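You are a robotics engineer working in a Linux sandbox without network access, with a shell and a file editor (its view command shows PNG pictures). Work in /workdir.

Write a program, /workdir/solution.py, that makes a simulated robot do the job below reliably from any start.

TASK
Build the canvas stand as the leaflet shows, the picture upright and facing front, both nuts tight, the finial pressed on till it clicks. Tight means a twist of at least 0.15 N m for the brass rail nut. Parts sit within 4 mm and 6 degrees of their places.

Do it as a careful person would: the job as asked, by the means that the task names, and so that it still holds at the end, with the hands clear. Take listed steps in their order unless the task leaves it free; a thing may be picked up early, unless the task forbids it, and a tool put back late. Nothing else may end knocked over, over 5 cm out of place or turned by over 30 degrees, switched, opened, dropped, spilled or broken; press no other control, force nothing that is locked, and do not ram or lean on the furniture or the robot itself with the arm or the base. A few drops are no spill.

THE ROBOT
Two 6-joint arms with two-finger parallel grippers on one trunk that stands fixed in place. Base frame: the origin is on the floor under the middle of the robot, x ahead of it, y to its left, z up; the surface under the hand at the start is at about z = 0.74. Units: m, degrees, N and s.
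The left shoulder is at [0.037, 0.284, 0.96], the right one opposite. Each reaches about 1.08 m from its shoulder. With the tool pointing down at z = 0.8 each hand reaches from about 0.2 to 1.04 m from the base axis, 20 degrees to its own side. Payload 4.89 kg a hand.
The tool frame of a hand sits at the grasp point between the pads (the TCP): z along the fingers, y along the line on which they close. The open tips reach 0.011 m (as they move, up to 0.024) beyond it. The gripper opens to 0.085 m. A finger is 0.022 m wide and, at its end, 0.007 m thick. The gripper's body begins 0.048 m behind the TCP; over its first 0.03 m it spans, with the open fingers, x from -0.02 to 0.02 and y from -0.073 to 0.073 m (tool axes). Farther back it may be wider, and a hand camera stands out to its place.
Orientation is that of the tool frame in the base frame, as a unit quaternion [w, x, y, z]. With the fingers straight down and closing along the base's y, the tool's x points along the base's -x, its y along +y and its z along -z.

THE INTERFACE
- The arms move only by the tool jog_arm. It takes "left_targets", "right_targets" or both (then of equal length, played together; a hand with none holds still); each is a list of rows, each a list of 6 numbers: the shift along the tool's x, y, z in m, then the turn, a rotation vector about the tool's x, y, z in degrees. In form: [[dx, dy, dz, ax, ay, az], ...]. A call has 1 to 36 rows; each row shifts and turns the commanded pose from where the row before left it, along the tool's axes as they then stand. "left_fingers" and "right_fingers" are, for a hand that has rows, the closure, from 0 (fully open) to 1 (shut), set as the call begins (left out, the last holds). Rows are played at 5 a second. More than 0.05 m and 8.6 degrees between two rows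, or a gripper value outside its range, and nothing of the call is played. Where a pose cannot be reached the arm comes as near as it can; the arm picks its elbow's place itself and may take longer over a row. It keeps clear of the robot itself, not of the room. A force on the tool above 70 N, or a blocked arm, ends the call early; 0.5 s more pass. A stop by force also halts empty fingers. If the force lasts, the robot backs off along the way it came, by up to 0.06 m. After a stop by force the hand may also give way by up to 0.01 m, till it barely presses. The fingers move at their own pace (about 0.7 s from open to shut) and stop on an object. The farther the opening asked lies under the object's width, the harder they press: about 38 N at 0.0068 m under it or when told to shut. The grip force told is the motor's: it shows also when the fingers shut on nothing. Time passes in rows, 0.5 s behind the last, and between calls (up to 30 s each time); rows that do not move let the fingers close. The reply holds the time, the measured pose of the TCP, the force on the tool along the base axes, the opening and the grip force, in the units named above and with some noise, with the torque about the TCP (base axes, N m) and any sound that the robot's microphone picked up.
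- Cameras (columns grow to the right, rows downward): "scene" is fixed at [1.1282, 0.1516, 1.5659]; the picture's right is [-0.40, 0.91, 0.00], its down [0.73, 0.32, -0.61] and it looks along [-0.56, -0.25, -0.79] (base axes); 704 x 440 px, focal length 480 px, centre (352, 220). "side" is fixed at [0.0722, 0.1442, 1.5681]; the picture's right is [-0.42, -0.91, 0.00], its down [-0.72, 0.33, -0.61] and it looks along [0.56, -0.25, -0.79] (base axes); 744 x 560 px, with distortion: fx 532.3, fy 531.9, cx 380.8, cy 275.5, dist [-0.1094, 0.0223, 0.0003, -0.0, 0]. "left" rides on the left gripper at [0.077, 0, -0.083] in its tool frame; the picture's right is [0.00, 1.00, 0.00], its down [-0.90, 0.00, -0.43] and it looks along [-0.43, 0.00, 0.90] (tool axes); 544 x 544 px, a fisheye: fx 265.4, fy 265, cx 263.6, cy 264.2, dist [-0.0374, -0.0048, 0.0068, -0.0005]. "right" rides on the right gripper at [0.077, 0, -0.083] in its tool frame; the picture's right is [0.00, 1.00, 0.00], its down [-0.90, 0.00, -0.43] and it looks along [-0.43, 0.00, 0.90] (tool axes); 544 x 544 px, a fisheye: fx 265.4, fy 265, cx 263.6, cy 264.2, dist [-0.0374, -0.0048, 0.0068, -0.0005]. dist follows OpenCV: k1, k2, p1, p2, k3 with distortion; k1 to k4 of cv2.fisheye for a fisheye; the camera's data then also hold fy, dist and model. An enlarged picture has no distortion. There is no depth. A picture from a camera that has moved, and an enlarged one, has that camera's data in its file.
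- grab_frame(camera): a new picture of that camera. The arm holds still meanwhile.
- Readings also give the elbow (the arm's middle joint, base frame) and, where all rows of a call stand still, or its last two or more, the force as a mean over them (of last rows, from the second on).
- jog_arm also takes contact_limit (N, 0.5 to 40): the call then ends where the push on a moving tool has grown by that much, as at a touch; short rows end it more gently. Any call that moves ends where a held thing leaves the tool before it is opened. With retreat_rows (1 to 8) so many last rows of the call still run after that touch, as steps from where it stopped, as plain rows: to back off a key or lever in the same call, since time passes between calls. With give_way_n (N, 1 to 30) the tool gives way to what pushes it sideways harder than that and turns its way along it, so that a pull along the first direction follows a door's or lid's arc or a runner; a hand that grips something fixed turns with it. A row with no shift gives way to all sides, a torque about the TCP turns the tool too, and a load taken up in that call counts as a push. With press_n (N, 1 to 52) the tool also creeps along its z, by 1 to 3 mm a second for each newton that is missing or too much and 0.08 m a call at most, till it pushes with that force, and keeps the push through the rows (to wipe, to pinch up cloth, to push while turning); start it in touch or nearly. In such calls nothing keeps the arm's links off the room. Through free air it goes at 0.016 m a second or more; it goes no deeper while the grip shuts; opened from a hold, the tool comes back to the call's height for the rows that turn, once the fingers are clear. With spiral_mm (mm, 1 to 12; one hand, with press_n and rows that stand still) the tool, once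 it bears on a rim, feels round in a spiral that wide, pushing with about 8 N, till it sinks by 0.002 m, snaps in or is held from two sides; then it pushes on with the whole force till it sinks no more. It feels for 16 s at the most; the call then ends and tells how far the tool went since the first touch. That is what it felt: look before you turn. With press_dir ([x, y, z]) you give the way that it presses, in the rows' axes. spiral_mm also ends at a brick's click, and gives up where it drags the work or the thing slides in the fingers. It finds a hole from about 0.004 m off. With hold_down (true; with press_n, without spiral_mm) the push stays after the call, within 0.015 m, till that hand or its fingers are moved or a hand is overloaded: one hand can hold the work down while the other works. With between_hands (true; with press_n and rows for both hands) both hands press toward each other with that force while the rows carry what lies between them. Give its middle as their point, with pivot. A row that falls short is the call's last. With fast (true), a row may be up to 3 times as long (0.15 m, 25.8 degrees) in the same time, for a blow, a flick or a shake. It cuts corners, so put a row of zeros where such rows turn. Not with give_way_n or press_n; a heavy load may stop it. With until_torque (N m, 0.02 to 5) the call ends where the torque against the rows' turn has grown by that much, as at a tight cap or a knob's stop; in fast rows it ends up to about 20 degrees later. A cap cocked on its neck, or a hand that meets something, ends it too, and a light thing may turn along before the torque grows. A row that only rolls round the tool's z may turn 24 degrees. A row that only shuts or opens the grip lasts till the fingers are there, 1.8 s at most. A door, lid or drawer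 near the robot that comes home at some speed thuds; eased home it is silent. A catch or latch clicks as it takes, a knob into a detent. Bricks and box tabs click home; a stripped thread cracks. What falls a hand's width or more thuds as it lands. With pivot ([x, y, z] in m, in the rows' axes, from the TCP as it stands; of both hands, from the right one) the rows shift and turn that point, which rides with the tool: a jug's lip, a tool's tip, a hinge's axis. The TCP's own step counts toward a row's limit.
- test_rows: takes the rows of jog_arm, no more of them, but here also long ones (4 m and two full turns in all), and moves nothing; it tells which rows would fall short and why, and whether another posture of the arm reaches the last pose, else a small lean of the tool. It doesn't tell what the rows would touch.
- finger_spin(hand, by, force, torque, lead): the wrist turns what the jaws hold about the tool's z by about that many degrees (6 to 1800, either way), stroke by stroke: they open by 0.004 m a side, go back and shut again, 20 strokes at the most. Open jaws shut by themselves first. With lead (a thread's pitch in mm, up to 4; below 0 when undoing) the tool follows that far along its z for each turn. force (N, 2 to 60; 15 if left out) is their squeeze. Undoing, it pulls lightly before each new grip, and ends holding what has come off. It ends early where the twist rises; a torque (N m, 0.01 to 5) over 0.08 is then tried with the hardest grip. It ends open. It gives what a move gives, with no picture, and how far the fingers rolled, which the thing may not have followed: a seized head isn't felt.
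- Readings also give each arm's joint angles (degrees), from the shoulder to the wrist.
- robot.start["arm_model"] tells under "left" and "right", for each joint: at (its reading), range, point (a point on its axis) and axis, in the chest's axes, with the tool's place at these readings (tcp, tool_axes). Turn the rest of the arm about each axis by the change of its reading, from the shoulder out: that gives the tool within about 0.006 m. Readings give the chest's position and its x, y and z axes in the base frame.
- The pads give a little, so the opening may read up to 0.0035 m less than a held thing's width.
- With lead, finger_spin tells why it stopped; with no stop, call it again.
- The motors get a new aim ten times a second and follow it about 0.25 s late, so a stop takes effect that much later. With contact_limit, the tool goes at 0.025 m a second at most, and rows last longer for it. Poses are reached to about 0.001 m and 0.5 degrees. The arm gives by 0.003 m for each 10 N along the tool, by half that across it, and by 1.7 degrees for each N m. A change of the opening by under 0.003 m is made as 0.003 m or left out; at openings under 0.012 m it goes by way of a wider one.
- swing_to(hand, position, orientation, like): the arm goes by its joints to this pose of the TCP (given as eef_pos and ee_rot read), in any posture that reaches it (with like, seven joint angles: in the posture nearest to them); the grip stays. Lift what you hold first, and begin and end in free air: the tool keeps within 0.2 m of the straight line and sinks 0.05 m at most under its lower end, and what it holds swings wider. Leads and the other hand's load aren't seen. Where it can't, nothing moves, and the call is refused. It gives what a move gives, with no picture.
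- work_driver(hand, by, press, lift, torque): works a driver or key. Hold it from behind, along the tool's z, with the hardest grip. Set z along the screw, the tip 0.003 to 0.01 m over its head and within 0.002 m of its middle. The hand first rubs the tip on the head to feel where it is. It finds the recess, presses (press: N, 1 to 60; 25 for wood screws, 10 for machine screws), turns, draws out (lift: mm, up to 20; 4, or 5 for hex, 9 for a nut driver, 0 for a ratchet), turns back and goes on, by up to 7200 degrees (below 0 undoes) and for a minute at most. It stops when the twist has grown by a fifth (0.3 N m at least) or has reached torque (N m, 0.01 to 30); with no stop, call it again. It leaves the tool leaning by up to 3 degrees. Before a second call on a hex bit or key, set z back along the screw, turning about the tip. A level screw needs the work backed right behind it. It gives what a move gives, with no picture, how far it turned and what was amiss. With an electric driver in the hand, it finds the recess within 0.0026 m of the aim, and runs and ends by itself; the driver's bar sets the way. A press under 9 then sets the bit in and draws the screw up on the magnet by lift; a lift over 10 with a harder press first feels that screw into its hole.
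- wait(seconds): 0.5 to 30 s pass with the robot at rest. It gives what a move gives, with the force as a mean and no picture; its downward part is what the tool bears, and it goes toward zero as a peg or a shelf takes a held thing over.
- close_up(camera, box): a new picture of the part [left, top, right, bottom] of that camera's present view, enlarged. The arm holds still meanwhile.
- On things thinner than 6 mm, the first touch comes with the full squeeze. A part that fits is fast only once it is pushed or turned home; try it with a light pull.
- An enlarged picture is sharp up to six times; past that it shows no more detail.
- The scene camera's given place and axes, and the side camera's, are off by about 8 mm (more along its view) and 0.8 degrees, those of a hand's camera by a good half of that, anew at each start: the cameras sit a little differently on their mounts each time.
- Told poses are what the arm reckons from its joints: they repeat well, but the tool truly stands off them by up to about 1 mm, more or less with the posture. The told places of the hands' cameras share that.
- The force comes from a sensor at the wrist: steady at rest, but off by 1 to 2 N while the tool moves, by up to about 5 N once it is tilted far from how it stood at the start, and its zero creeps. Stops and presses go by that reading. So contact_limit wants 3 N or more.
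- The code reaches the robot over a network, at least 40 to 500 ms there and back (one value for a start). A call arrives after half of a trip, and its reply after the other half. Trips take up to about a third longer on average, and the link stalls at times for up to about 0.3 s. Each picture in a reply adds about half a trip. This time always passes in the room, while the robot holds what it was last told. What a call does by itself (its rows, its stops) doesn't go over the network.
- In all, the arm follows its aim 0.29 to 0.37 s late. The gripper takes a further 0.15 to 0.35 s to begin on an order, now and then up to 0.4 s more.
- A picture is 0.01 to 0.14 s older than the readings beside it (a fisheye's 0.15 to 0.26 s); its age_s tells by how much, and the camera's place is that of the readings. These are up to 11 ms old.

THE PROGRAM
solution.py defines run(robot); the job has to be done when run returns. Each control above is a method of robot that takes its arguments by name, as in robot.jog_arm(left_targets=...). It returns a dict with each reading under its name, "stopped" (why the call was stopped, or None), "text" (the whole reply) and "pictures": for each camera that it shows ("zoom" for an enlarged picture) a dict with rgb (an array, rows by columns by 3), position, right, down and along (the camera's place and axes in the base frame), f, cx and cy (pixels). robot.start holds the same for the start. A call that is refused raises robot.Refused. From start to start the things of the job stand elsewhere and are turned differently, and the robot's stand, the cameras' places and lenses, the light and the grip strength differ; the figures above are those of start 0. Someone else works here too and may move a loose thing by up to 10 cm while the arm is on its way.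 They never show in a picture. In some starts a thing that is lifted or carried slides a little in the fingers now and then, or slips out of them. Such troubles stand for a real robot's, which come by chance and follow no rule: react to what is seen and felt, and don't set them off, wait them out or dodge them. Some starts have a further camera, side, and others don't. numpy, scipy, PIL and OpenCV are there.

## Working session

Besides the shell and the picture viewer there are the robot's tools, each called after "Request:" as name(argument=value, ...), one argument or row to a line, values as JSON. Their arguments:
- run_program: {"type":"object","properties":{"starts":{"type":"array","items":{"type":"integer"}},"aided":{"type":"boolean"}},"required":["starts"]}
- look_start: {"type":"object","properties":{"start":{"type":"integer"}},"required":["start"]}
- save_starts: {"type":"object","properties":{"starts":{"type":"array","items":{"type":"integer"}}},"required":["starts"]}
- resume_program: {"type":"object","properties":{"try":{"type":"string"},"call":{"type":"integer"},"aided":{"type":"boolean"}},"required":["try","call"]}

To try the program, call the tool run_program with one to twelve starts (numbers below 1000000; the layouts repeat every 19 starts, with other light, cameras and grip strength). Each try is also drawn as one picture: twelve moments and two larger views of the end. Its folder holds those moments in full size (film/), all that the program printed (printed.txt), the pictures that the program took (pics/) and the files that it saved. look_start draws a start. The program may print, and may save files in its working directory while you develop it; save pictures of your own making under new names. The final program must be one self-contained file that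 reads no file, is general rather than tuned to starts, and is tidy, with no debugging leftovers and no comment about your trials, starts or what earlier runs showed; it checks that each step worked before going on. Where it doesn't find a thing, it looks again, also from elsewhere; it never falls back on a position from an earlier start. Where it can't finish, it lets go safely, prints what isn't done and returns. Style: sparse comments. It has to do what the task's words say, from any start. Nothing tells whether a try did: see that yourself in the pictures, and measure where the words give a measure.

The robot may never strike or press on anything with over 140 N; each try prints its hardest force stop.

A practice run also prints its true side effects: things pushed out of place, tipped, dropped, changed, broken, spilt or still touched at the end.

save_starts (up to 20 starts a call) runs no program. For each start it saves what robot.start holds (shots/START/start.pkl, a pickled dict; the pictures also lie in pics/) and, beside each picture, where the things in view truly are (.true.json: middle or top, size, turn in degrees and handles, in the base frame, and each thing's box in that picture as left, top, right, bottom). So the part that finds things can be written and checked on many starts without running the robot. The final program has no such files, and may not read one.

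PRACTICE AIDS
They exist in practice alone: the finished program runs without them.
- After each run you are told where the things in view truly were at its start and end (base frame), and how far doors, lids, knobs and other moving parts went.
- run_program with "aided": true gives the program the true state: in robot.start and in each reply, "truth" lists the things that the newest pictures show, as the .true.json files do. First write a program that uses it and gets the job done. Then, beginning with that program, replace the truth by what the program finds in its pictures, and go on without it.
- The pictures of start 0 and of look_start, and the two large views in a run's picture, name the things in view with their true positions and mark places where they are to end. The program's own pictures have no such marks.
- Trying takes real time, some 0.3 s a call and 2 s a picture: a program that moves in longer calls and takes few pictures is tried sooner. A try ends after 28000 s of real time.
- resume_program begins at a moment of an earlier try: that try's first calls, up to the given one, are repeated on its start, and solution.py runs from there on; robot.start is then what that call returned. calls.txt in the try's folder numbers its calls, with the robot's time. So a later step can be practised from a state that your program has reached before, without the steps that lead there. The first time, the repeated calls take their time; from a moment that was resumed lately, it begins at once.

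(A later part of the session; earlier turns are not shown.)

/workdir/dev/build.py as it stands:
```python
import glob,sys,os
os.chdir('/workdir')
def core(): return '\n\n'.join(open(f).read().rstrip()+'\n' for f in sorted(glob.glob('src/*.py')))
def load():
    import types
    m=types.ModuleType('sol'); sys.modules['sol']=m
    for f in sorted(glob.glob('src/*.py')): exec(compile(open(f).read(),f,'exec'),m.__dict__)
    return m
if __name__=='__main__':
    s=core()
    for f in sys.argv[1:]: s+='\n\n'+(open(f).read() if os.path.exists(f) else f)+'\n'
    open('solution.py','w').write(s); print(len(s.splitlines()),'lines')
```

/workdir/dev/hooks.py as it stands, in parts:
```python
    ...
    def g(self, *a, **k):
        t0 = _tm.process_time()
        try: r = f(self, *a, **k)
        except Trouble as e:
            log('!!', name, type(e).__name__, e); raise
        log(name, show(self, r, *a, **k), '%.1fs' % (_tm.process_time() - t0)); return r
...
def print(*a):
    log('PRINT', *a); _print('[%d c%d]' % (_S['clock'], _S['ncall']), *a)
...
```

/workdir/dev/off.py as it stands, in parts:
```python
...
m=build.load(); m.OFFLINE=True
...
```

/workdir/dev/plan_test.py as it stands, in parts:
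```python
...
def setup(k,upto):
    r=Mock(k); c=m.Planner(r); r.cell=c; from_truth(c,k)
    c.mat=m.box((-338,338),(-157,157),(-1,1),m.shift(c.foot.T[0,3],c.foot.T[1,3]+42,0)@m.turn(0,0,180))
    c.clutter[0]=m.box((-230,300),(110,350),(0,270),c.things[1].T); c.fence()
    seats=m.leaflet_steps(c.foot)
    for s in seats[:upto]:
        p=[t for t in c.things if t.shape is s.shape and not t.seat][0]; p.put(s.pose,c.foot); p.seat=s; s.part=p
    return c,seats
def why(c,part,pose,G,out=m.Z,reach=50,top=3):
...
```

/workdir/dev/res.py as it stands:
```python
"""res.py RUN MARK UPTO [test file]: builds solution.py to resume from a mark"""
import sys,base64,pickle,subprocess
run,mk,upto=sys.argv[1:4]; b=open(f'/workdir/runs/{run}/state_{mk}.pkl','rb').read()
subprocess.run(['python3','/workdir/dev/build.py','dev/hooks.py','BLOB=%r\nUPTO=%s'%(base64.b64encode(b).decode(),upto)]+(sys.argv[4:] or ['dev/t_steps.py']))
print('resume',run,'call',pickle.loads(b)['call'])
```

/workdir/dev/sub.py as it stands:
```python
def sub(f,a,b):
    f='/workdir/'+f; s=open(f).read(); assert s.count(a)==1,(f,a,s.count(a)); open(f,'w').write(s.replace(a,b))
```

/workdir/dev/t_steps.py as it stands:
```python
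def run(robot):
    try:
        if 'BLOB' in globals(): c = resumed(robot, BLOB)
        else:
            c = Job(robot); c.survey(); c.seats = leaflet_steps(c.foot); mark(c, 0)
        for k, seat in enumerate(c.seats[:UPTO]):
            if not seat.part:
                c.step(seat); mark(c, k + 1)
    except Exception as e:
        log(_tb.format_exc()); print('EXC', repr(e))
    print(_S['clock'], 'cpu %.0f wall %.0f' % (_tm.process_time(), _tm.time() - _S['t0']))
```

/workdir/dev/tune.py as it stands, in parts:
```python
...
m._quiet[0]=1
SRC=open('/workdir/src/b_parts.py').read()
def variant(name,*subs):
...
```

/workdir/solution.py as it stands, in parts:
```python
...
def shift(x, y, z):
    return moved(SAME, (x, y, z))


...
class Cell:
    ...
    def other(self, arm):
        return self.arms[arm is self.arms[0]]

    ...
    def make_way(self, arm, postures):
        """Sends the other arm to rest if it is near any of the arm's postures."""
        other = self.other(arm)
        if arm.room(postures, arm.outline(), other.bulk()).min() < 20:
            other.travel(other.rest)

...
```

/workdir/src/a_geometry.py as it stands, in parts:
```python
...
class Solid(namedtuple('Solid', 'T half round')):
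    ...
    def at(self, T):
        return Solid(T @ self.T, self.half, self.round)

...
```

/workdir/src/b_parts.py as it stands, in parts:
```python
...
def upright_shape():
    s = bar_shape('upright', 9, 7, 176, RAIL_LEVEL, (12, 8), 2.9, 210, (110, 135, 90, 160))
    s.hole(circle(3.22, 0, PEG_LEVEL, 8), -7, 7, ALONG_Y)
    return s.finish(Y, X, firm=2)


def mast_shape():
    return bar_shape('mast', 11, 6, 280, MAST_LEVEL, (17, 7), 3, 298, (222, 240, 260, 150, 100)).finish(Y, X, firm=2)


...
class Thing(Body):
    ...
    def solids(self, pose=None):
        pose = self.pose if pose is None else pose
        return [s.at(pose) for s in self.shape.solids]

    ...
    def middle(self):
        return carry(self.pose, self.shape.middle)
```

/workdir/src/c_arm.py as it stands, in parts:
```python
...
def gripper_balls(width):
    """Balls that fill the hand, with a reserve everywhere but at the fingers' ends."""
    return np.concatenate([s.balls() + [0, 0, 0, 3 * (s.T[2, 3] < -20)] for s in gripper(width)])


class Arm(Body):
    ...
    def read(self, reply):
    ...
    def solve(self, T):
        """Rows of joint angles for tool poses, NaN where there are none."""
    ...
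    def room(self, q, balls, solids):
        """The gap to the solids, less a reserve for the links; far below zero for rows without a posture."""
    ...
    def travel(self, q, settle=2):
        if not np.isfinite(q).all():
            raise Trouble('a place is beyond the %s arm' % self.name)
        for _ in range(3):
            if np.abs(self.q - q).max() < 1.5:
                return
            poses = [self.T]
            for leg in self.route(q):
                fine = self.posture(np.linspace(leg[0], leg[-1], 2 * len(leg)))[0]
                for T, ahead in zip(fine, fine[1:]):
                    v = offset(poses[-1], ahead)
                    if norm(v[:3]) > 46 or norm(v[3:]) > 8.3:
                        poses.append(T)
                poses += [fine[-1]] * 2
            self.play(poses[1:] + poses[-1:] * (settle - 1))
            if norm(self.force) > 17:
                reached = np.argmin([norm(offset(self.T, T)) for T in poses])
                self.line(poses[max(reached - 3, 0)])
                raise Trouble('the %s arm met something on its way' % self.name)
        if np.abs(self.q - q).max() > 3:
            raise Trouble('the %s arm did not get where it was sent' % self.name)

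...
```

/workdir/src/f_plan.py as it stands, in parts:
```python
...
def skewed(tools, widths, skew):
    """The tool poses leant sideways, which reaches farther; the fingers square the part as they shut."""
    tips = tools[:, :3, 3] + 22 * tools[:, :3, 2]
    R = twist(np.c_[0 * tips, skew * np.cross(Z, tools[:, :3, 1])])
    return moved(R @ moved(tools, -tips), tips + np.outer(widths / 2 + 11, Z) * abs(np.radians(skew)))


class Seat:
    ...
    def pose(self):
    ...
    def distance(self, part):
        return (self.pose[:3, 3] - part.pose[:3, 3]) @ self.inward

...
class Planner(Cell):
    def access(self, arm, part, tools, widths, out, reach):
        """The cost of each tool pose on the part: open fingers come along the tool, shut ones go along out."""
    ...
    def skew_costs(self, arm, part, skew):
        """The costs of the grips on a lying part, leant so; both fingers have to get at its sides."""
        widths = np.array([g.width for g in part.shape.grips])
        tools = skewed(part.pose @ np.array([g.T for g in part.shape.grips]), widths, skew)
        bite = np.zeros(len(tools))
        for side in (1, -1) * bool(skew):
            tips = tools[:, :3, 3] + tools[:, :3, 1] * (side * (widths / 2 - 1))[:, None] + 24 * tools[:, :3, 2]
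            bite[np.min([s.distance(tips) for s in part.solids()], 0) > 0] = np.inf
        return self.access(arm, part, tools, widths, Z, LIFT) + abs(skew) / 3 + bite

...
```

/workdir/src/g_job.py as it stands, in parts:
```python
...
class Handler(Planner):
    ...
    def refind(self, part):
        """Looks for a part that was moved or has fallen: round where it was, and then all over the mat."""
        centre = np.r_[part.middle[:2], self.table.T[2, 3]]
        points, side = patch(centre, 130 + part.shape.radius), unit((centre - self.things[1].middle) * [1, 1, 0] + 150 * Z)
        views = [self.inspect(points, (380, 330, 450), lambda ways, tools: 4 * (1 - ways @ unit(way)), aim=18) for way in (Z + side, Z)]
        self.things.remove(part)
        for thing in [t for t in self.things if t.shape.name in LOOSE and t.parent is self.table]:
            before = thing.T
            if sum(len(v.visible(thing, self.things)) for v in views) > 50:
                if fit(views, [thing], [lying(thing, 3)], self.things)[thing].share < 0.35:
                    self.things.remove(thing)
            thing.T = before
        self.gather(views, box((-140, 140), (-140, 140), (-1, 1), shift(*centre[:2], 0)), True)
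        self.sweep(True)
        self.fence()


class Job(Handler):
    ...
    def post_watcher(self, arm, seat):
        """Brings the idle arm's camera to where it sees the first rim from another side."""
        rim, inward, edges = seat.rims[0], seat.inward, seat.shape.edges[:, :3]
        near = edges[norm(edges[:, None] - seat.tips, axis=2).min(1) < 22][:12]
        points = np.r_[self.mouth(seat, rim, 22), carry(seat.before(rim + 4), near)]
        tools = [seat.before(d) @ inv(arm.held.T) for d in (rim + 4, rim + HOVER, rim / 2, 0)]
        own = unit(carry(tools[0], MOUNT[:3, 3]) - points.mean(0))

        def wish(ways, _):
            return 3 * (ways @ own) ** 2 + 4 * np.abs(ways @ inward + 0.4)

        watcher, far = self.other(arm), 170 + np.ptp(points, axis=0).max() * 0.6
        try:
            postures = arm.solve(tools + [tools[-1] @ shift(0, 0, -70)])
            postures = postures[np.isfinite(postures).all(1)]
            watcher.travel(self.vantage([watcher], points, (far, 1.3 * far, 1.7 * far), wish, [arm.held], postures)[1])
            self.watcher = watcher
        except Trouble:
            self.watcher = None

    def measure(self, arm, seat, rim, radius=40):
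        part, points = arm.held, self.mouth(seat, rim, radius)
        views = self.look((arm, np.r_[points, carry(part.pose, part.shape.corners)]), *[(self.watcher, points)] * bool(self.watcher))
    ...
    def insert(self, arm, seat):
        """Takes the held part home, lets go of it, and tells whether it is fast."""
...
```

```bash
s=s.replace("_S['cell'] = self; r = _call(self, tool, **k); _S['clock'] = r['clock']; _S['ncall'] += 1\n","_S['cell'] = self; r = _call(self, tool, **k)\n    if tool == 'close_up':\n        if 'heard' in r['text']: log('   close_up', r['text'][-200:])\n        return r\n    _S['clock'] = r['clock']; _S['ncall'] += 1\n")
s+='''
_run = run
def run(robot):
    global Job
    try:
        if 'BLOB' in globals():
            c = resumed(robot, BLOB); c.survey = lambda: None
            globals()['leaflet_steps'] = lambda foot: c.seats
            Job = lambda robot: c
        _run(robot)
    except Exception as e:
        log(_tb.format_exc()); _print('EXC', repr(e))
    _print(_S['clock'], 'calls', _S['ncall'], 'cpu %.0f wall %.0f' % (_tm.process_time(), _tm.time() - _S['t0']))
'''
open(f,'w').write(s)
sub('/workdir/dev/res.py',"(sys.argv[4:] or ['dev/t_steps.py'])","sys.argv[4:]")
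E
(python3 dev/plan_test.py 0 1 2 3 4 5 6 7 8 9 > /tmp/p1.txt 2>&1 &  python3 dev/plan_test.py 10 11 12 13 14 34 16 17 18 > /tmp/p2.txt 2>&1; wait); cat /tmp/p1.txt /tmp/p2.txt
```

```text
0 upr:L1.4 upr:L4.4>L1.3 peg:L4.5>L1.8 peg:R4.5>R1.8 led:L4.0>R1.0 rai:R0.6 nut:R1.4 nut:L3.3>R0.9 mas:R3.5>L0.6 can:R1.5 cla:R0.8 pot:L0.3 fin:R0.8 54s
1 upr:R3.4>L0.5 upr:L3.6>R0.6 peg:L4.5>L1.8 peg:L4.4>L1.6 led:R0.9 rai:R7.6s13>R0.3 nut:L3.3>R0.9 nut:L3.3>R0.9 mas:R3.4>L0.6 can:R1.5 cla:R0.8 pot:L0.3 fin:L2.9>R0.5 105s
2 upr:L0.7 upr:L1.7 peg:R4.5>R1.8 peg:L4.7>L1.8 led:R1.1 rai:R1.5 nut:L3.3>R0.9 nut:L0.9 mas:L2.4 can:R2.1 cla:R0.8 pot:L0.3 fin:L2.9>R0.5 72s
3 upr:L0.9 upr:L0.7 peg:L4.5>L1.8 peg:L4.5>L1.8 led:L1.8 rai:L2.6 nut:L0.9 nut:L0.9 mas:L3.4>L0.6 can:R1.5 cla:L0.8 pot:L0.7 fin:L0.5 25s
4 upr:L0.7 upr:L1.5 peg:L4.5>L1.8 peg:L4.5>L1.8 led:R0.8 rai:R1.4 nut:R2.2 nut:L3.3>R0.9 mas:R3.4>L0.6 can:R2.4 cla:R1.9 pot:L0.3 fin:L2.9>R0.5 81s
5 upr:L1.2 upr:L3.1 peg:R4.5>R1.8 peg:L4.5>L1.8 led:R1.0 rai:R0.4 nut:R1.7 nut:L0.9 mas:R3.7>L0.7 can:R1.9 cla:R1.2 pot:L0.3 fin:R0.5 30s
6 upr:L0.8 upr:L3.1>L0.3 peg:L4.5>L1.8 peg:L4.4>L1.6 led:L0.8 rai:L6.6s-8>L0.3 nut:R1.4 nut:L0.9 mas:L3.7>L0.6 can:R1.5 cla:R0.9 pot:L0.3 fin:R0.5 38s
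7 upr:L1.8 upr:L3.0>L0.3 peg:L4.7>L2.0 peg:L4.7>L2.0 led:L1.7 rai:L3.5 nut:L3.3>R0.9 nut:L0.9 mas:L3.6>L0.6 can:R1.5 cla:R0.9 pot:L0.3 fin:L2.9>R0.5 49s
8 upr:L1.0 upr:L1.4 peg:L4.5>L1.8 peg:L4.5>L1.8 led:L0.8 rai:L1.0 nut:L3.3>R0.9 nut:L0.9 mas:L3.5>L0.6 can:R1.5 cla:R0.9 pot:L0.3 fin:L2.9>R0.5 56s
9 upr:L1.8 upr:L2.3 peg:L4.5>L1.8 peg:L4.6>L1.8 led:L1.1 rai:L2.2 nut:L3.3>R0.9 nut:L0.9 mas:R3.6>L0.6 can:R1.5 cla:R0.8 pot:L0.3 fin:R0.5 39s
10 upr:R4.1>L0.4 upr:L5.9>L2.7 peg:L5.3>L1.8 peg:L6.5>L1.6 led:R0.8 rai:FAIL nut:R1.8 nut:L3.3>R0.9 mas:L5.6>L1.4 can:R1.5 cla:R0.8 pot:L0.3 fin:R1.6 49s
11 upr:L3.1 upr:R3.6>L0.3 peg:L4.7>L1.8 peg:L5.9>L1.8 led:R0.8 rai:L8.7s13>R0.3 nut:R2.5 nut:L1.2 mas:FAIL can:R1.5 cla:R0.8 pot:L0.3 fin:R0.5 36s
12 upr:L0.8 upr:L0.7 peg:L4.5>L1.8 peg:L4.5>L1.8 led:L0.8 rai:R1.0 nut:R1.9 nut:L0.9 mas:L2.7 can:L1.6 cla:R1.0 pot:L0.4 fin:R2.6 24s
13 upr:L1.1 upr:L3.6>L0.3 peg:L4.5>L1.8 peg:L4.9>L1.8 led:L1.6 rai:L8.4s-13>L0.3 nut:L3.3>R0.9 nut:L0.9 mas:L3.9>L0.7 can:L1.5 cla:L0.8 pot:L0.3 fin:R0.5 56s
14 upr:L5.0>L1.7 upr:R3.4>L0.6 peg:L4.5>R1.8 peg:L5.0>R2.2 led:L0.9 rai:L1.8 nut:L0.9 nut:L0.9 mas:L4.4>R0.9 can:L1.5 cla:L0.8 pot:R0.8 fin:L0.5 24s
34 upr:L1.2 upr:L1.3 peg:L4.5>L1.8 peg:L4.9>L1.8 led:R0.8 rai:R0.5 nut:R1.2 nut:L0.9 mas:L2.3 can:L1.6 cla:R1.0 pot:L0.3 fin:L2.9>R0.5 42s
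16 upr:L0.9 upr:R3.4>L0.4 peg:L5.0>R2.2 peg:L4.5>R1.8 led:R0.9 rai:R8.9s-18>R0.3 nut:L3.3>R0.9 nut:L1.1 mas:R3.8>L0.6 can:R1.5 cla:R0.9 pot:L0.3 fin:R0.5 58s
17 upr:L6.9>L1.8 upr:L3.3>L0.6 peg:L4.5>R1.8 peg:L4.9>R2.1 led:L0.8 rai:L1.2 nut:L0.9 nut:L1.0 mas:R3.7>L0.9 can:L1.5 cla:L0.9 pot:R1.1 fin:L3.1>L0.5 49s
18 upr:L2.0 upr:L3.1>L0.3 peg:L4.5>L1.8 peg:R5.0>L1.8 led:R1.0 rai:L7.9s-13>R0.3 nut:L3.3>R0.9 nut:L0.9 mas:L3.6>L0.6 can:L1.5 cla:R0.8 pot:L0.3 fin:R0.5 63sTraceback (most recent call last):
  File "<stdin>", line 53, in <module>
  File "/workdir/dev/sub.py", line 2, in sub
    f='/workdir/'+f; s=open(f).read(); assert s.count(a)==1,(f,a,s.count(a)); open(f,'w').write(s.replace(a,b))
                       ~~~~^^^
FileNotFoundError: [Errno 2] No such file or directory: '/workdir//workdir/dev/res.py'
```

```bash
cd /workdir; python3 - <<'E'
import sys; sys.path.insert(0,'/workdir/dev')
from sub import sub
sub('dev/res.py',"(sys.argv[4:] or ['dev/t_steps.py'])","sys.argv[4:]")
E
cat > /tmp/w.py <<'E'
import sys; sys.path.insert(0,'/workdir/dev')
from plan_test import *
for k,n,upto in ((10,'rail',5),(11,'mast',8)):
    c,seats=setup(k,upto)
    p=[t for t in c.things if t.shape.name==n][0]
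    print(k,n,p.middle,p.pose[:3,0].round(2).tolist(),p.pose[:3,2].round(2).tolist(),'foot',c.foot.T[:3,3],'leaflet',c.things[1].T[:3,3],'mat',c.mat.T[:3,3])
    why(c,p,p.pose,p.shape.grips,top=2)
    G=p.shape.grips; W=np.array([g.width for g in G])
    for sk in (8,-8,13,-13,18,-18,23,-23):
        T=m.skewed(p.pose@np.array([g.T for g in G]),W,sk)
        print(sk,[(round(float(np.min(c.access(a,p,T,W,m.Z,55))),1),round(float(np.min(c.skew_costs(a,p,sk))),1),int(np.isfinite(a.solve(T)).all(1).sum())) for a in c.arms],end=' ')
    print()
E
python3 /tmp/w.py
```

```text
10 rail [1029. -136.  747.] [-0.16, -0.99, 0.0] [0.0, 0.0, 1.0] foot [ 700. -120.    0.] leaflet [ 699. -337.    0.] mat [700. -78.   0.]
   left 0 in reach
   right 0 in reach
8 [(inf, inf, 0), (inf, inf, 5)] -8 [(inf, inf, 0), (inf, inf, 5)] 13 [(inf, inf, 0), (inf, inf, 11)] -13 [(inf, inf, 0), (inf, inf, 11)] 18 [(inf, inf, 0), (inf, inf, 17)] -18 [(inf, inf, 0), (inf, inf, 17)] 23 [(inf, inf, 0), (inf, inf, 23)] -23 [(inf, inf, 0), (inf, inf, 23)] 
11 mast [ 925. -168.  746.] [-1.0, -0.07, 0.0] [0.07, -1.0, 0.0] foot [ 664. -110.    0.] leaflet [ 650. -341.    0.] mat [664. -68.   0.]
   left 0 in reach
   right 50 in reach
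      -2.9 stop 0 leaflet w 22 [  0. -20. 150.] z [0.0, -0.0, -1.0]
      -2.9 stop 0 leaflet w 22 [  0. -20. 150.] z [0.0, -0.0, -1.0]
8 [(0.3, inf, 1), (inf, inf, 112)] -8 [(0.3, inf, 1), (inf, inf, 112)] 13 [(0.2, inf, 2), (inf, inf, 100)] -13 [(0.2, inf, 2), (inf, inf, 100)] 18 [(0.2, inf, 6), (inf, inf, 100)] -18 [(0.2, inf, 6), (inf, inf, 100)] 23 [(0.2, inf, 9), (inf, inf, 101)] -23 [(0.2, inf, 9), (inf, inf, 101)] 
```

```bash
cd /workdir; python3 - <<'E'
import sys; sys.path.insert(0,'/workdir/dev')
from sub import sub
sub('src/f_plan.py',"""            tips = tools[:, :3, 3] + tools[:, :3, 1] * (side * (widths / 2 - 1))[:, None] + 24 * tools[:, :3, 2]
            bite[np.min([s.distance(tips) for s in part.solids()], 0) > 0] = np.inf""",
"""            tips = [np.einsum('nij,nj->ni', tools[:, :3], [(x, side * (w / 2 - 1), 23.5, 1) for w in widths]) for x in (-9, 9)]
            bite[np.min([s.distance(p) for s in part.solids() for p in tips], 0) > 0] = np.inf""")
sub('src/b_parts.py',"(222, 240, 260, 150, 100)","(222, 240, 260, 150, 100, 55)")
sub('src/b_parts.py',"(110, 135, 90, 160)","(110, 135, 90, 160, 50)")
E
cat > /tmp/w.py <<'E'
import sys; sys.path.insert(0,'/workdir/dev')
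from plan_test import *
c,seats=setup(10,5)
p=[t for t in c.things if t.shape.name=='rail'][0]
G=p.shape.grips; W=np.array([g.width for g in G])
named=[('clutter%d'%i,[s.at(c.table.T)]) for i,s in enumerate(c.clutter)]+[(t.shape.name,t.solids()) for t in c.things if t is not p]
for a in c.arms:
  for sk in (13,18,25,30,35):
    T=np.concatenate([m.skewed(p.pose@np.array([g.T for g in G]),W,s) for s in (sk,-sk)]); q=a.solve(T); ok=np.flatnonzero(np.isfinite(q).all(1))
    if not len(ok): continue
    b=m.gripper_balls(36); gaps=np.array([a.room(q[ok],b,ss) for n,ss in named]); best=np.argsort(-gaps.min(0))[:2]
    for j in best: print(a.name,sk,G[ok[j]%len(G)].T[:3,3].round(),T[ok[j]][:3,2].round(2).tolist(),q[ok[j]].round(),[(named[i][0],round(gaps[i,j])) for i in range(len(named)) if gaps[i,j]<10])
print([(t.shape.name,t.middle.round()) for t in c.things if t.shape.name in('mast','canvas')])
E
python3 /tmp/w.py
```

```text
right 13 [51.  0. 28.] [0.26, 0.22, -0.94] [  3.  80.  18. 114.  78. -78.] [('clutter0', -29), ('leaflet', -65)]
right 13 [51.  0. 28.] [0.26, 0.22, -0.94] [  3.  80.  18. 114.  78. 102.] [('clutter0', -29), ('leaflet', -65)]
right 18 [75.  0. 26.] [0.31, -0.05, -0.95] [  6.  78.  24. 119.  95. -76.] [('clutter0', -1), ('leaflet', -48), ('upright', -10)]
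right 18 [75.  0. 26.] [0.31, -0.05, -0.95] [  6.  78.  24. 119.  95. 104.] [('clutter0', -1), ('leaflet', -48), ('upright', -10)]
right 25 [74.  0. 28.] [0.36, -0.32, -0.88] [ 10.  80.  21. 120. 112. -71.] [('leaflet', -27), ('upright', -26)]
right 25 [74.  0. 28.] [0.36, -0.32, -0.88] [ 10.  80.  21. 120. 112. 109.] [('leaflet', -27), ('upright', -26)]
right 30 [49.  0. 28.] [0.44, -0.33, -0.84] [ 12.  80.  23. 126. 115. -70.] [('leaflet', -16), ('upright', -16)]
right 30 [49.  0. 28.] [0.44, -0.33, -0.84] [ 12.  80.  23. 126. 115. 110.] [('leaflet', -16), ('upright', -16)]
right 35 [-50.   0.  26.] [0.57, -0.09, -0.82] [ 15.  84.  17. 134. 103. -70.] [('leaflet', -13), ('upright', -16), ('canvas', 2)]
right 35 [-50.   0.  26.] [0.57, -0.09, -0.82] [ 15.  84.  17. 134. 103. 110.] [('leaflet', -13), ('upright', -16), ('canvas', 2)]
[('mast', array([946., -75., 746.])), ('canvas', array([ 414., -262.,  838.]))]
```

View /workdir/shots/10/pics/000_scene.png

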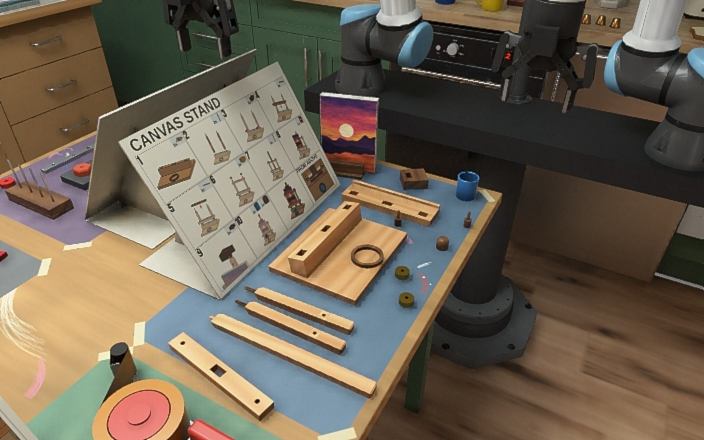

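```bash
cd /workdir; python3 - <<'E'
import sys; sys.path.insert(0,'/workdir/dev')
from sub import sub
f='src/g_job.py'
sub(f,"""        watcher, far = self.other(arm), 170 + np.ptp(points, axis=0).max() * 0.6
        try:
            postures = arm.solve(tools + [tools[-1] @ shift(0, 0, -70)])
            postures = postures[np.isfinite(postures).all(1)]
""","""        watcher, far = self.other(arm), 170 + np.ptp(points, axis=0).max() * 0.6
        postures = np.r_[arm.solve(tools + [tools[-1] @ shift(0, 0, -70)]), [arm.q]]
        postures = postures[np.isfinite(postures).all(1)]
        try:
""")
sub(f,"""            self.watcher = None

    def measure""","""            self.watcher = None
            self.make_way(arm, postures)

    def measure""")
sub(f,"        self.things.remove(part)\n        for thing in","        self.things = [t for t in self.things if t is not part]\n        for thing in")
sub('src/c_arm.py',"if np.abs(self.q - q).max() < 1.5:\n                return","if np.abs(self.q - q).max() < 1:\n                return")
E
python3 dev/build.py dev/hooks.py; python3 -m pyflakes solution.py 2>&1 | head; python3 -c "import ast;ast.parse(open('solution.py').read())"; python3 dev/plan_test.py 11
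```

```text
1963 lines
python3.13: No module named pyflakes
11 upr:L3.1 upr:R3.6>L0.3 peg:L4.7>L1.8 peg:L5.9>L1.8 led:R0.8 rai:L6.6s-8>R0.3 nut:R2.5 nut:L1.2 mas:L4.4>L1.0 can:R1.5 cla:R0.8 pot:L0.3 fin:R0.5 31s
```

Request:
run_program(
  starts=[20,60,33,36,26,31],
)

```text
start 20: the program ran to its end; ended at 232 s after 79 calls; force stops 0; side effects: mini upright0 is still touched; picture: runs/020_start20/film.png
truly, at the start (base frame, m): easel foot middle [0.653, -0.158, 0.767], turned 175.0 degrees; easel upright middle [0.8, -0.155, 0.747], turned -180.0 degrees; ledge peg middle [0.497, 0.011, 0.758], turned 74.0 degrees; easel upright middle [0.848, -0.143, 0.747], turned 178.0 degrees; ledge peg middle [0.384, -0.059, 0.758], turned -115.0 degrees; canvas ledge middle [0.482, -0.165, 0.751], turned -96.0 degrees; easel top rail middle [0.983, -0.246, 0.747], turned 81.0 degrees; easel mast middle [0.915, -0.173, 0.746], turned -178.0 degrees; little sunset canvas middle [0.363, -0.256, 0.838], turned 90.0 degrees; canvas clamp middle [0.388, -0.129, 0.752], turned 106.0 degrees; blue dipper pot middle [0.325, 0.008, 0.765], turned -80.0 degrees; brass rail nut middle [0.683, -0.018, 0.747], turned -39.0 degrees; brass rail nut middle [0.598, -0.02, 0.747], turned 72.0 degrees; mast finial middle [0.542, -0.025, 0.752], turned 90.0 degrees; leaflet middle [0.65, -0.39, 0.873], turned -180.0 degrees; leaflet middle [0.605, -0.589, 0.873], turned 0.0 degrees
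truly, at the end (base frame, m): easel foot middle [0.653, -0.158, 0.767], turned 175.0 degrees; easel upright middle [0.729, -0.22, 0.916], turned 175.0 degrees; ledge peg middle [0.497, 0.011, 0.758], turned 74.0 degrees; easel upright middle [0.849, -0.144, 0.747], turned 177.0 degrees; ledge peg middle [0.384, -0.059, 0.758], turned -115.0 degrees; canvas ledge middle [0.482, -0.165, 0.751], turned -96.0 degrees; easel top rail middle [0.983, -0.246, 0.747], turned 81.0 degrees; easel mast middle [0.915, -0.173, 0.746], turned -178.0 degrees; little sunset canvas middle [0.363, -0.256, 0.838], turned 90.0 degrees; canvas clamp middle [0.388, -0.129, 0.752], turned 106.0 degrees; blue dipper pot middle [0.325, 0.008, 0.765], turned -80.0 degrees; brass rail nut middle [0.683, -0.018, 0.747], turned -39.0 degrees; brass rail nut middle [0.598, -0.02, 0.747], turned 72.0 degrees; mast finial middle [0.542, -0.025, 0.752], turned 90.0 degrees; leaflet middle [0.65, -0.39, 0.873], turned -180.0 degrees; slotted canvas block middle [0.363, -0.256, 0.756], turned -90.0 degrees
[189 c61] Trying again: the fingers met something beside the upright
EXC TypeError("can't multiply sequence by non-int of type 'numpy.bool'")
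230.6 calls 79 cpu 57 wall 362

start 60: the program ran to its end; ended at 154 s after 50 calls; force stops 0; side effects: mini upright0 is still touched; picture: runs/020_start60/film.png
truly, at the start (base frame, m): easel foot middle [0.589, 0.021, 0.767], turned -176.0 degrees; easel upright middle [0.751, 0.046, 0.747], turned 178.0 degrees; ledge peg middle [0.71, 0.15, 0.758], turned 154.0 degrees; easel upright middle [0.795, 0.064, 0.747], turned 179.0 degrees; ledge peg middle [0.667, 0.203, 0.758], turned 127.0 degrees; canvas ledge middle [0.408, 0.055, 0.751], turned -92.0 degrees; easel top rail middle [0.933, 0.116, 0.747], turned -88.0 degrees; easel mast middle [0.852, 0.066, 0.746], turned -177.0 degrees; little sunset canvas middle [0.304, -0.009, 0.838], turned 76.0 degrees; canvas clamp middle [0.312, 0.106, 0.752], turned -102.0 degrees; blue dipper pot middle [0.29, 0.186, 0.765], turned -122.0 degrees; brass rail nut middle [0.618, 0.198, 0.747], turned 148.0 degrees; brass rail nut middle [0.559, 0.188, 0.747], turned 71.0 degrees; mast finial middle [0.495, 0.185, 0.752], turned -155.0 degrees; leaflet middle [0.6, -0.191, 0.873], turned -180.0 degrees; leaflet middle [0.557, -0.389, 0.873], turned 0.0 degrees
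truly, at the end (base frame, m): easel foot middle [0.589, 0.021, 0.767], turned -176.0 degrees; easel upright middle [0.675, -0.026, 0.917], turned -176.0 degrees; ledge peg middle [0.71, 0.15, 0.758], turned 154.0 degrees; easel upright middle [0.795, 0.064, 0.747], turned 179.0 degrees; ledge peg middle [0.667, 0.203, 0.758], turned 127.0 degrees; canvas ledge middle [0.408, 0.055, 0.751], turned -92.0 degrees; easel top rail middle [0.933, 0.116, 0.747], turned -88.0 degrees; easel mast middle [0.852, 0.066, 0.746], turned -177.0 degrees; little sunset canvas middle [0.304, -0.009, 0.838], turned 76.0 degrees; canvas clamp middle [0.312, 0.106, 0.752], turned -102.0 degrees; blue dipper pot middle [0.29, 0.186, 0.765], turned -122.0 degrees; brass rail nut middle [0.618, 0.198, 0.747], turned 148.0 degrees; brass rail nut middle [0.559, 0.188, 0.747], turned 71.0 degrees; mast finial middle [0.495, 0.185, 0.752], turned -155.0 degrees; leaflet middle [0.6, -0.191, 0.873], turned -180.0 degrees; red tape gun middle [1.04, 0.036, 0.769], turned -90.0 degrees
EXC TypeError("can't multiply sequence by non-int of type 'numpy.bool'")
153.7 calls 50 cpu 48 wall 280

start 33: the program ran to its end; ended at 264 s after 89 calls; force stops 0; side effects: mini upright0 is still touched; picture: runs/020_start33/film.png
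truly, at the start (base frame, m): easel foot middle [0.629, -0.012, 0.767], turned 3.0 degrees; easel upright middle [0.812, -0.005, 0.747], turned -180.0 degrees; ledge peg middle [0.761, 0.109, 0.758], turned -131.0 degrees; easel upright middle [0.852, -0.022, 0.747], turned -177.0 degrees; ledge peg middle [0.578, 0.132, 0.758], turned -75.0 degrees; canvas ledge middle [0.469, -0.015, 0.751], turned -90.0 degrees; easel top rail middle [0.979, 0.042, 0.747], turned -82.0 degrees; easel mast middle [0.9, -0.04, 0.746], turned 179.0 degrees; little sunset canvas middle [0.373, -0.11, 0.838], turned 91.0 degrees; canvas clamp middle [0.372, 0.047, 0.752], turned -120.0 degrees; blue dipper pot middle [0.344, 0.147, 0.765], turned -138.0 degrees; brass rail nut middle [0.691, 0.135, 0.747], turned 81.0 degrees; brass rail nut middle [0.62, 0.139, 0.747], turned 98.0 degrees; mast finial middle [0.486, 0.136, 0.752], turned 1.0 degrees; leaflet middle [0.65, -0.241, 0.873], turned -180.0 degrees; leaflet middle [0.605, -0.439, 0.873], turned 0.0 degrees
truly, at the end (base frame, m): easel foot middle [0.629, -0.012, 0.767], turned 3.0 degrees; easel upright middle [0.544, 0.041, 0.915], turned 3.0 degrees; ledge peg middle [0.761, 0.109, 0.758], turned -131.0 degrees; easel upright middle [0.852, -0.022, 0.747], turned -177.0 degrees; ledge peg middle [0.578, 0.132, 0.758], turned -75.0 degrees; canvas ledge middle [0.469, -0.015, 0.751], turned -90.0 degrees; easel top rail middle [0.979, 0.042, 0.747], turned -82.0 degrees; easel mast middle [0.9, -0.04, 0.746], turned 179.0 degrees; little sunset canvas middle [0.373, -0.11, 0.838], turned 91.0 degrees; canvas clamp middle [0.372, 0.047, 0.752], turned -120.0 degrees; blue dipper pot middle [0.344, 0.147, 0.765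], turned -138.0 degrees; brass rail nut middle [0.691, 0.135, 0.747], turned 81.0 degrees; brass rail nut middle [0.62, 0.139, 0.747], turned 98.0 degrees; mast finial middle [0.486, 0.136, 0.752], turned 1.0 degrees; slotted canvas block middle [0.373, -0.11, 0.756], turned -89.0 degrees; leaflet middle [0.65, -0.241, 0.873], turned -180.0 degrees
EXC TypeError("can't multiply sequence by non-int of type 'numpy.bool'")
263.5 calls 89 cpu 105 wall 470

start 36: the program ran to its end; ended at 179 s after 63 calls; force stops 0; side effects: mini upright0 is still touched; picture: runs/020_start36/film.png
truly, at the start (base frame, m): easel foot middle [0.609, -0.083, 0.767], turned -4.0 degrees; easel upright middle [0.763, -0.039, 0.747], turned -178.0 degrees; ledge peg middle [0.662, 0.084, 0.758], turned -70.0 degrees; easel upright middle [0.8, -0.055, 0.747], turned -180.0 degrees; ledge peg middle [0.808, 0.103, 0.758], turned 12.0 degrees; canvas ledge middle [0.429, -0.07, 0.751], turned -96.0 degrees; easel top rail middle [0.9, -0.018, 0.747], turned 95.0 degrees; easel mast middle [0.85, -0.054, 0.746], turned -180.0 degrees; little sunset canvas middle [0.315, -0.173, 0.838], turned 90.0 degrees; canvas clamp middle [0.283, 0.072, 0.752], turned 109.0 degrees; blue dipper pot middle [0.425, 0.084, 0.765], turned 104.0 degrees; brass rail nut middle [0.62, 0.054, 0.747], turned -74.0 degrees; brass rail nut middle [0.537, 0.098, 0.747], turned -12.0 degrees; mast finial middle [0.517, 0.045, 0.752], turned 91.0 degrees; leaflet middle [0.6, -0.29, 0.873], turned -180.0 degrees; leaflet middle [0.555, -0.489, 0.873], turned 0.0 degrees
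truly, at the end (base frame, m): easel foot middle [0.609, -0.083, 0.767], turned -4.0 degrees; easel upright middle [0.531, -0.025, 0.917], turned -4.0 degrees; ledge peg middle [0.662, 0.084, 0.758], turned -70.0 degrees; easel upright middle [0.8, -0.055, 0.747], turned -180.0 degrees; ledge peg middle [0.808, 0.103, 0.758], turned 12.0 degrees; canvas ledge middle [0.429, -0.07, 0.751], turned -96.0 degrees; easel top rail middle [0.9, -0.018, 0.747], turned 95.0 degrees; easel mast middle [0.85, -0.054, 0.746], turned -180.0 degrees; little sunset canvas middle [0.315, -0.173, 0.838], turned 90.0 degrees; canvas clamp middle [0.283, 0.072, 0.752], turned 109.0 degrees; blue dipper pot middle [0.425, 0.084, 0.765], turned 104.0 degrees; brass rail nut middle [0.62, 0.054, 0.747], turned -74.0 degrees; brass rail nut middle [0.537, 0.098, 0.747], turned -12.0 degrees; mast finial middle [0.517, 0.045, 0.752], turned 91.0 degrees; leaflet middle [0.6, -0.29, 0.873], turned -180.0 degrees; slotted canvas block middle [0.315, -0.173, 0.756], turned -90.0 degrees
EXC TypeError("can't multiply sequence by non-int of type 'numpy.bool'")
179.2 calls 63 cpu 53 wall 312

start 26: the program ran to its end; ended at 164 s after 51 calls; force stops 0; side effects: mini upright0 is still touched; picture: runs/020_start26/film.png
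truly, at the start (base frame, m): easel foot middle [0.644, -0.017, 0.767], turned -178.0 degrees; easel upright middle [0.8, -0.005, 0.747], turned -180.0 degrees; ledge peg middle [0.483, 0.12, 0.758], turned 146.0 degrees; easel upright middle [0.839, -0.003, 0.747], turned 178.0 degrees; ledge peg middle [0.447, 0.143, 0.758], turned 168.0 degrees; canvas ledge middle [0.455, -0.01, 0.751], turned -90.0 degrees; easel top rail middle [0.977, -0.071, 0.747], turned -80.0 degrees; easel mast middle [0.897, -0.004, 0.746], turned -176.0 degrees; little sunset canvas middle [0.359, -0.079, 0.838], turned 101.0 degrees; canvas clamp middle [0.367, 0.066, 0.752], turned -168.0 degrees; blue dipper pot middle [0.332, 0.138, 0.765], turned 93.0 degrees; brass rail nut middle [0.758, 0.13, 0.747], turned 75.0 degrees; brass rail nut middle [0.648, 0.135, 0.747], turned 122.0 degrees; mast finial middle [0.534, 0.124, 0.752], turned -50.0 degrees; leaflet middle [0.647, -0.236, 0.873], turned 180.0 degrees; leaflet middle [0.605, -0.439, 0.873], turned 0.0 degrees
truly, at the end (base frame, m): easel foot middle [0.644, -0.017, 0.767], turned -178.0 degrees; easel upright middle [0.728, -0.069, 0.915], turned -178.0 degrees; ledge peg middle [0.483, 0.12, 0.758], turned 146.0 degrees; easel upright middle [0.839, -0.003, 0.747], turned 178.0 degrees; ledge peg middle [0.447, 0.143, 0.758], turned 168.0 degrees; canvas ledge middle [0.455, -0.01, 0.751], turned -90.0 degrees; easel top rail middle [0.977, -0.071, 0.747], turned -80.0 degrees; easel mast middle [0.897, -0.004, 0.746], turned -176.0 degrees; little sunset canvas middle [0.359, -0.079, 0.838], turned 101.0 degrees; canvas clamp middle [0.367, 0.066, 0.752], turned -168.0 degrees; blue dipper pot middle [0.332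, 0.138, 0.765], turned 93.0 degrees; brass rail nut middle [0.758, 0.13, 0.747], turned 75.0 degrees; brass rail nut middle [0.648, 0.135, 0.747], turned 122.0 degrees; mast finial middle [0.534, 0.124, 0.752], turned -50.0 degrees; leaflet middle [0.647, -0.236, 0.873], turned 180.0 degrees; slotted canvas block middle [0.359, -0.079, 0.756], turned -79.0 degrees
EXC TypeError("can't multiply sequence by non-int of type 'numpy.bool'")
163.2 calls 51 cpu 51 wall 306

start 31: the program ran to its end; ended at 1508 s after 420 calls; force stops 0; side effects: none; picture: runs/020_start31/film.png
truly, at the start (base frame, m): easel foot middle [0.556, -0.085, 0.767], turned -178.0 degrees; easel upright middle [0.705, -0.037, 0.747], turned 176.0 degrees; ledge peg middle [0.518, 0.086, 0.758], turned -85.0 degrees; easel upright middle [0.748, -0.053, 0.747], turned 180.0 degrees; ledge peg middle [0.656, 0.042, 0.758], turned 108.0 degrees; canvas ledge middle [0.356, -0.075, 0.751], turned -91.0 degrees; easel top rail middle [0.868, -0.215, 0.747], turned 90.0 degrees; easel mast middle [0.802, -0.051, 0.746], turned -177.0 degrees; little sunset canvas middle [0.274, -0.231, 0.838], turned 90.0 degrees; canvas clamp middle [0.255, 0.002, 0.752], turned -171.0 degrees; blue dipper pot middle [0.259, 0.09, 0.765], turned 122.0 degrees; brass rail nut middle [0.568, 0.064, 0.747], turned -135.0 degrees; brass rail nut middle [0.472, 0.075, 0.747], turned 101.0 degrees; mast finial middle [0.411, 0.082, 0.752], turned -4.0 degrees; leaflet middle [0.55, -0.291, 0.873], turned -180.0 degrees; leaflet middle [0.505, -0.489, 0.873], turned 0.0 degrees
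truly, at the end (base frame, m): easel foot middle [0.556, -0.085, 0.767], turned -178.0 degrees; easel upright middle [0.705, -0.037, 0.747], turned 176.0 degrees; ledge peg middle [0.518, 0.086, 0.758], turned -85.0 degrees; easel upright middle [0.748, -0.053, 0.747], turned 180.0 degrees; ledge peg middle [0.656, 0.042, 0.758], turned 108.0 degrees; canvas ledge middle [0.356, -0.075, 0.751], turned -91.0 degrees; easel top rail middle [0.868, -0.215, 0.747], turned 90.0 degrees; easel mast middle [0.802, -0.051, 0.746], turned -177.0 degrees; little sunset canvas middle [0.274, -0.231, 0.838], turned 90.0 degrees; canvas clamp middle [0.255, 0.002, 0.752], turned -171.0 degrees; blue dipper pot middle [0.259, 0.09, 0.765], turned 122.0 degrees; brass rail nut middle [0.568, 0.064, 0.747], turned -135.0 degrees; brass rail nut middle [0.472, 0.075, 0.747], turned 101.0 degrees; mast finial middle [0.411, 0.082, 0.752], turned -4.0 degrees; leaflet middle [0.505, -0.489, 0.873], turned 0.0 degrees
[332 c95] Trying again: no grip gets the upright to its place
[463 c131] Trying again: no grip gets the upright to its place
[599 c167] Trying again: no grip gets the upright to its place
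[729 c203] Trying again: no grip gets the upright to its place
[864 c239] Trying again: no grip gets the upright to its place
[989 c275] Trying again: no grip gets the upright to its place
[1113 c311] Trying again: no grip gets the upright to its place
[1242 c347] Trying again: no grip gets the upright to its place
[1365 c383] Trying again: no grip gets the upright to its place
[1495 c419] Trying again: no grip gets the upright to its place
[1495 c419] Stopped: the upright could not be fitted. Not fitted: upright, upright, peg, peg, ledge, rail, nut, nut, mast, canvas, clamp, pot, finial.
1507.7 calls 420 cpu 779 wall 2299
```

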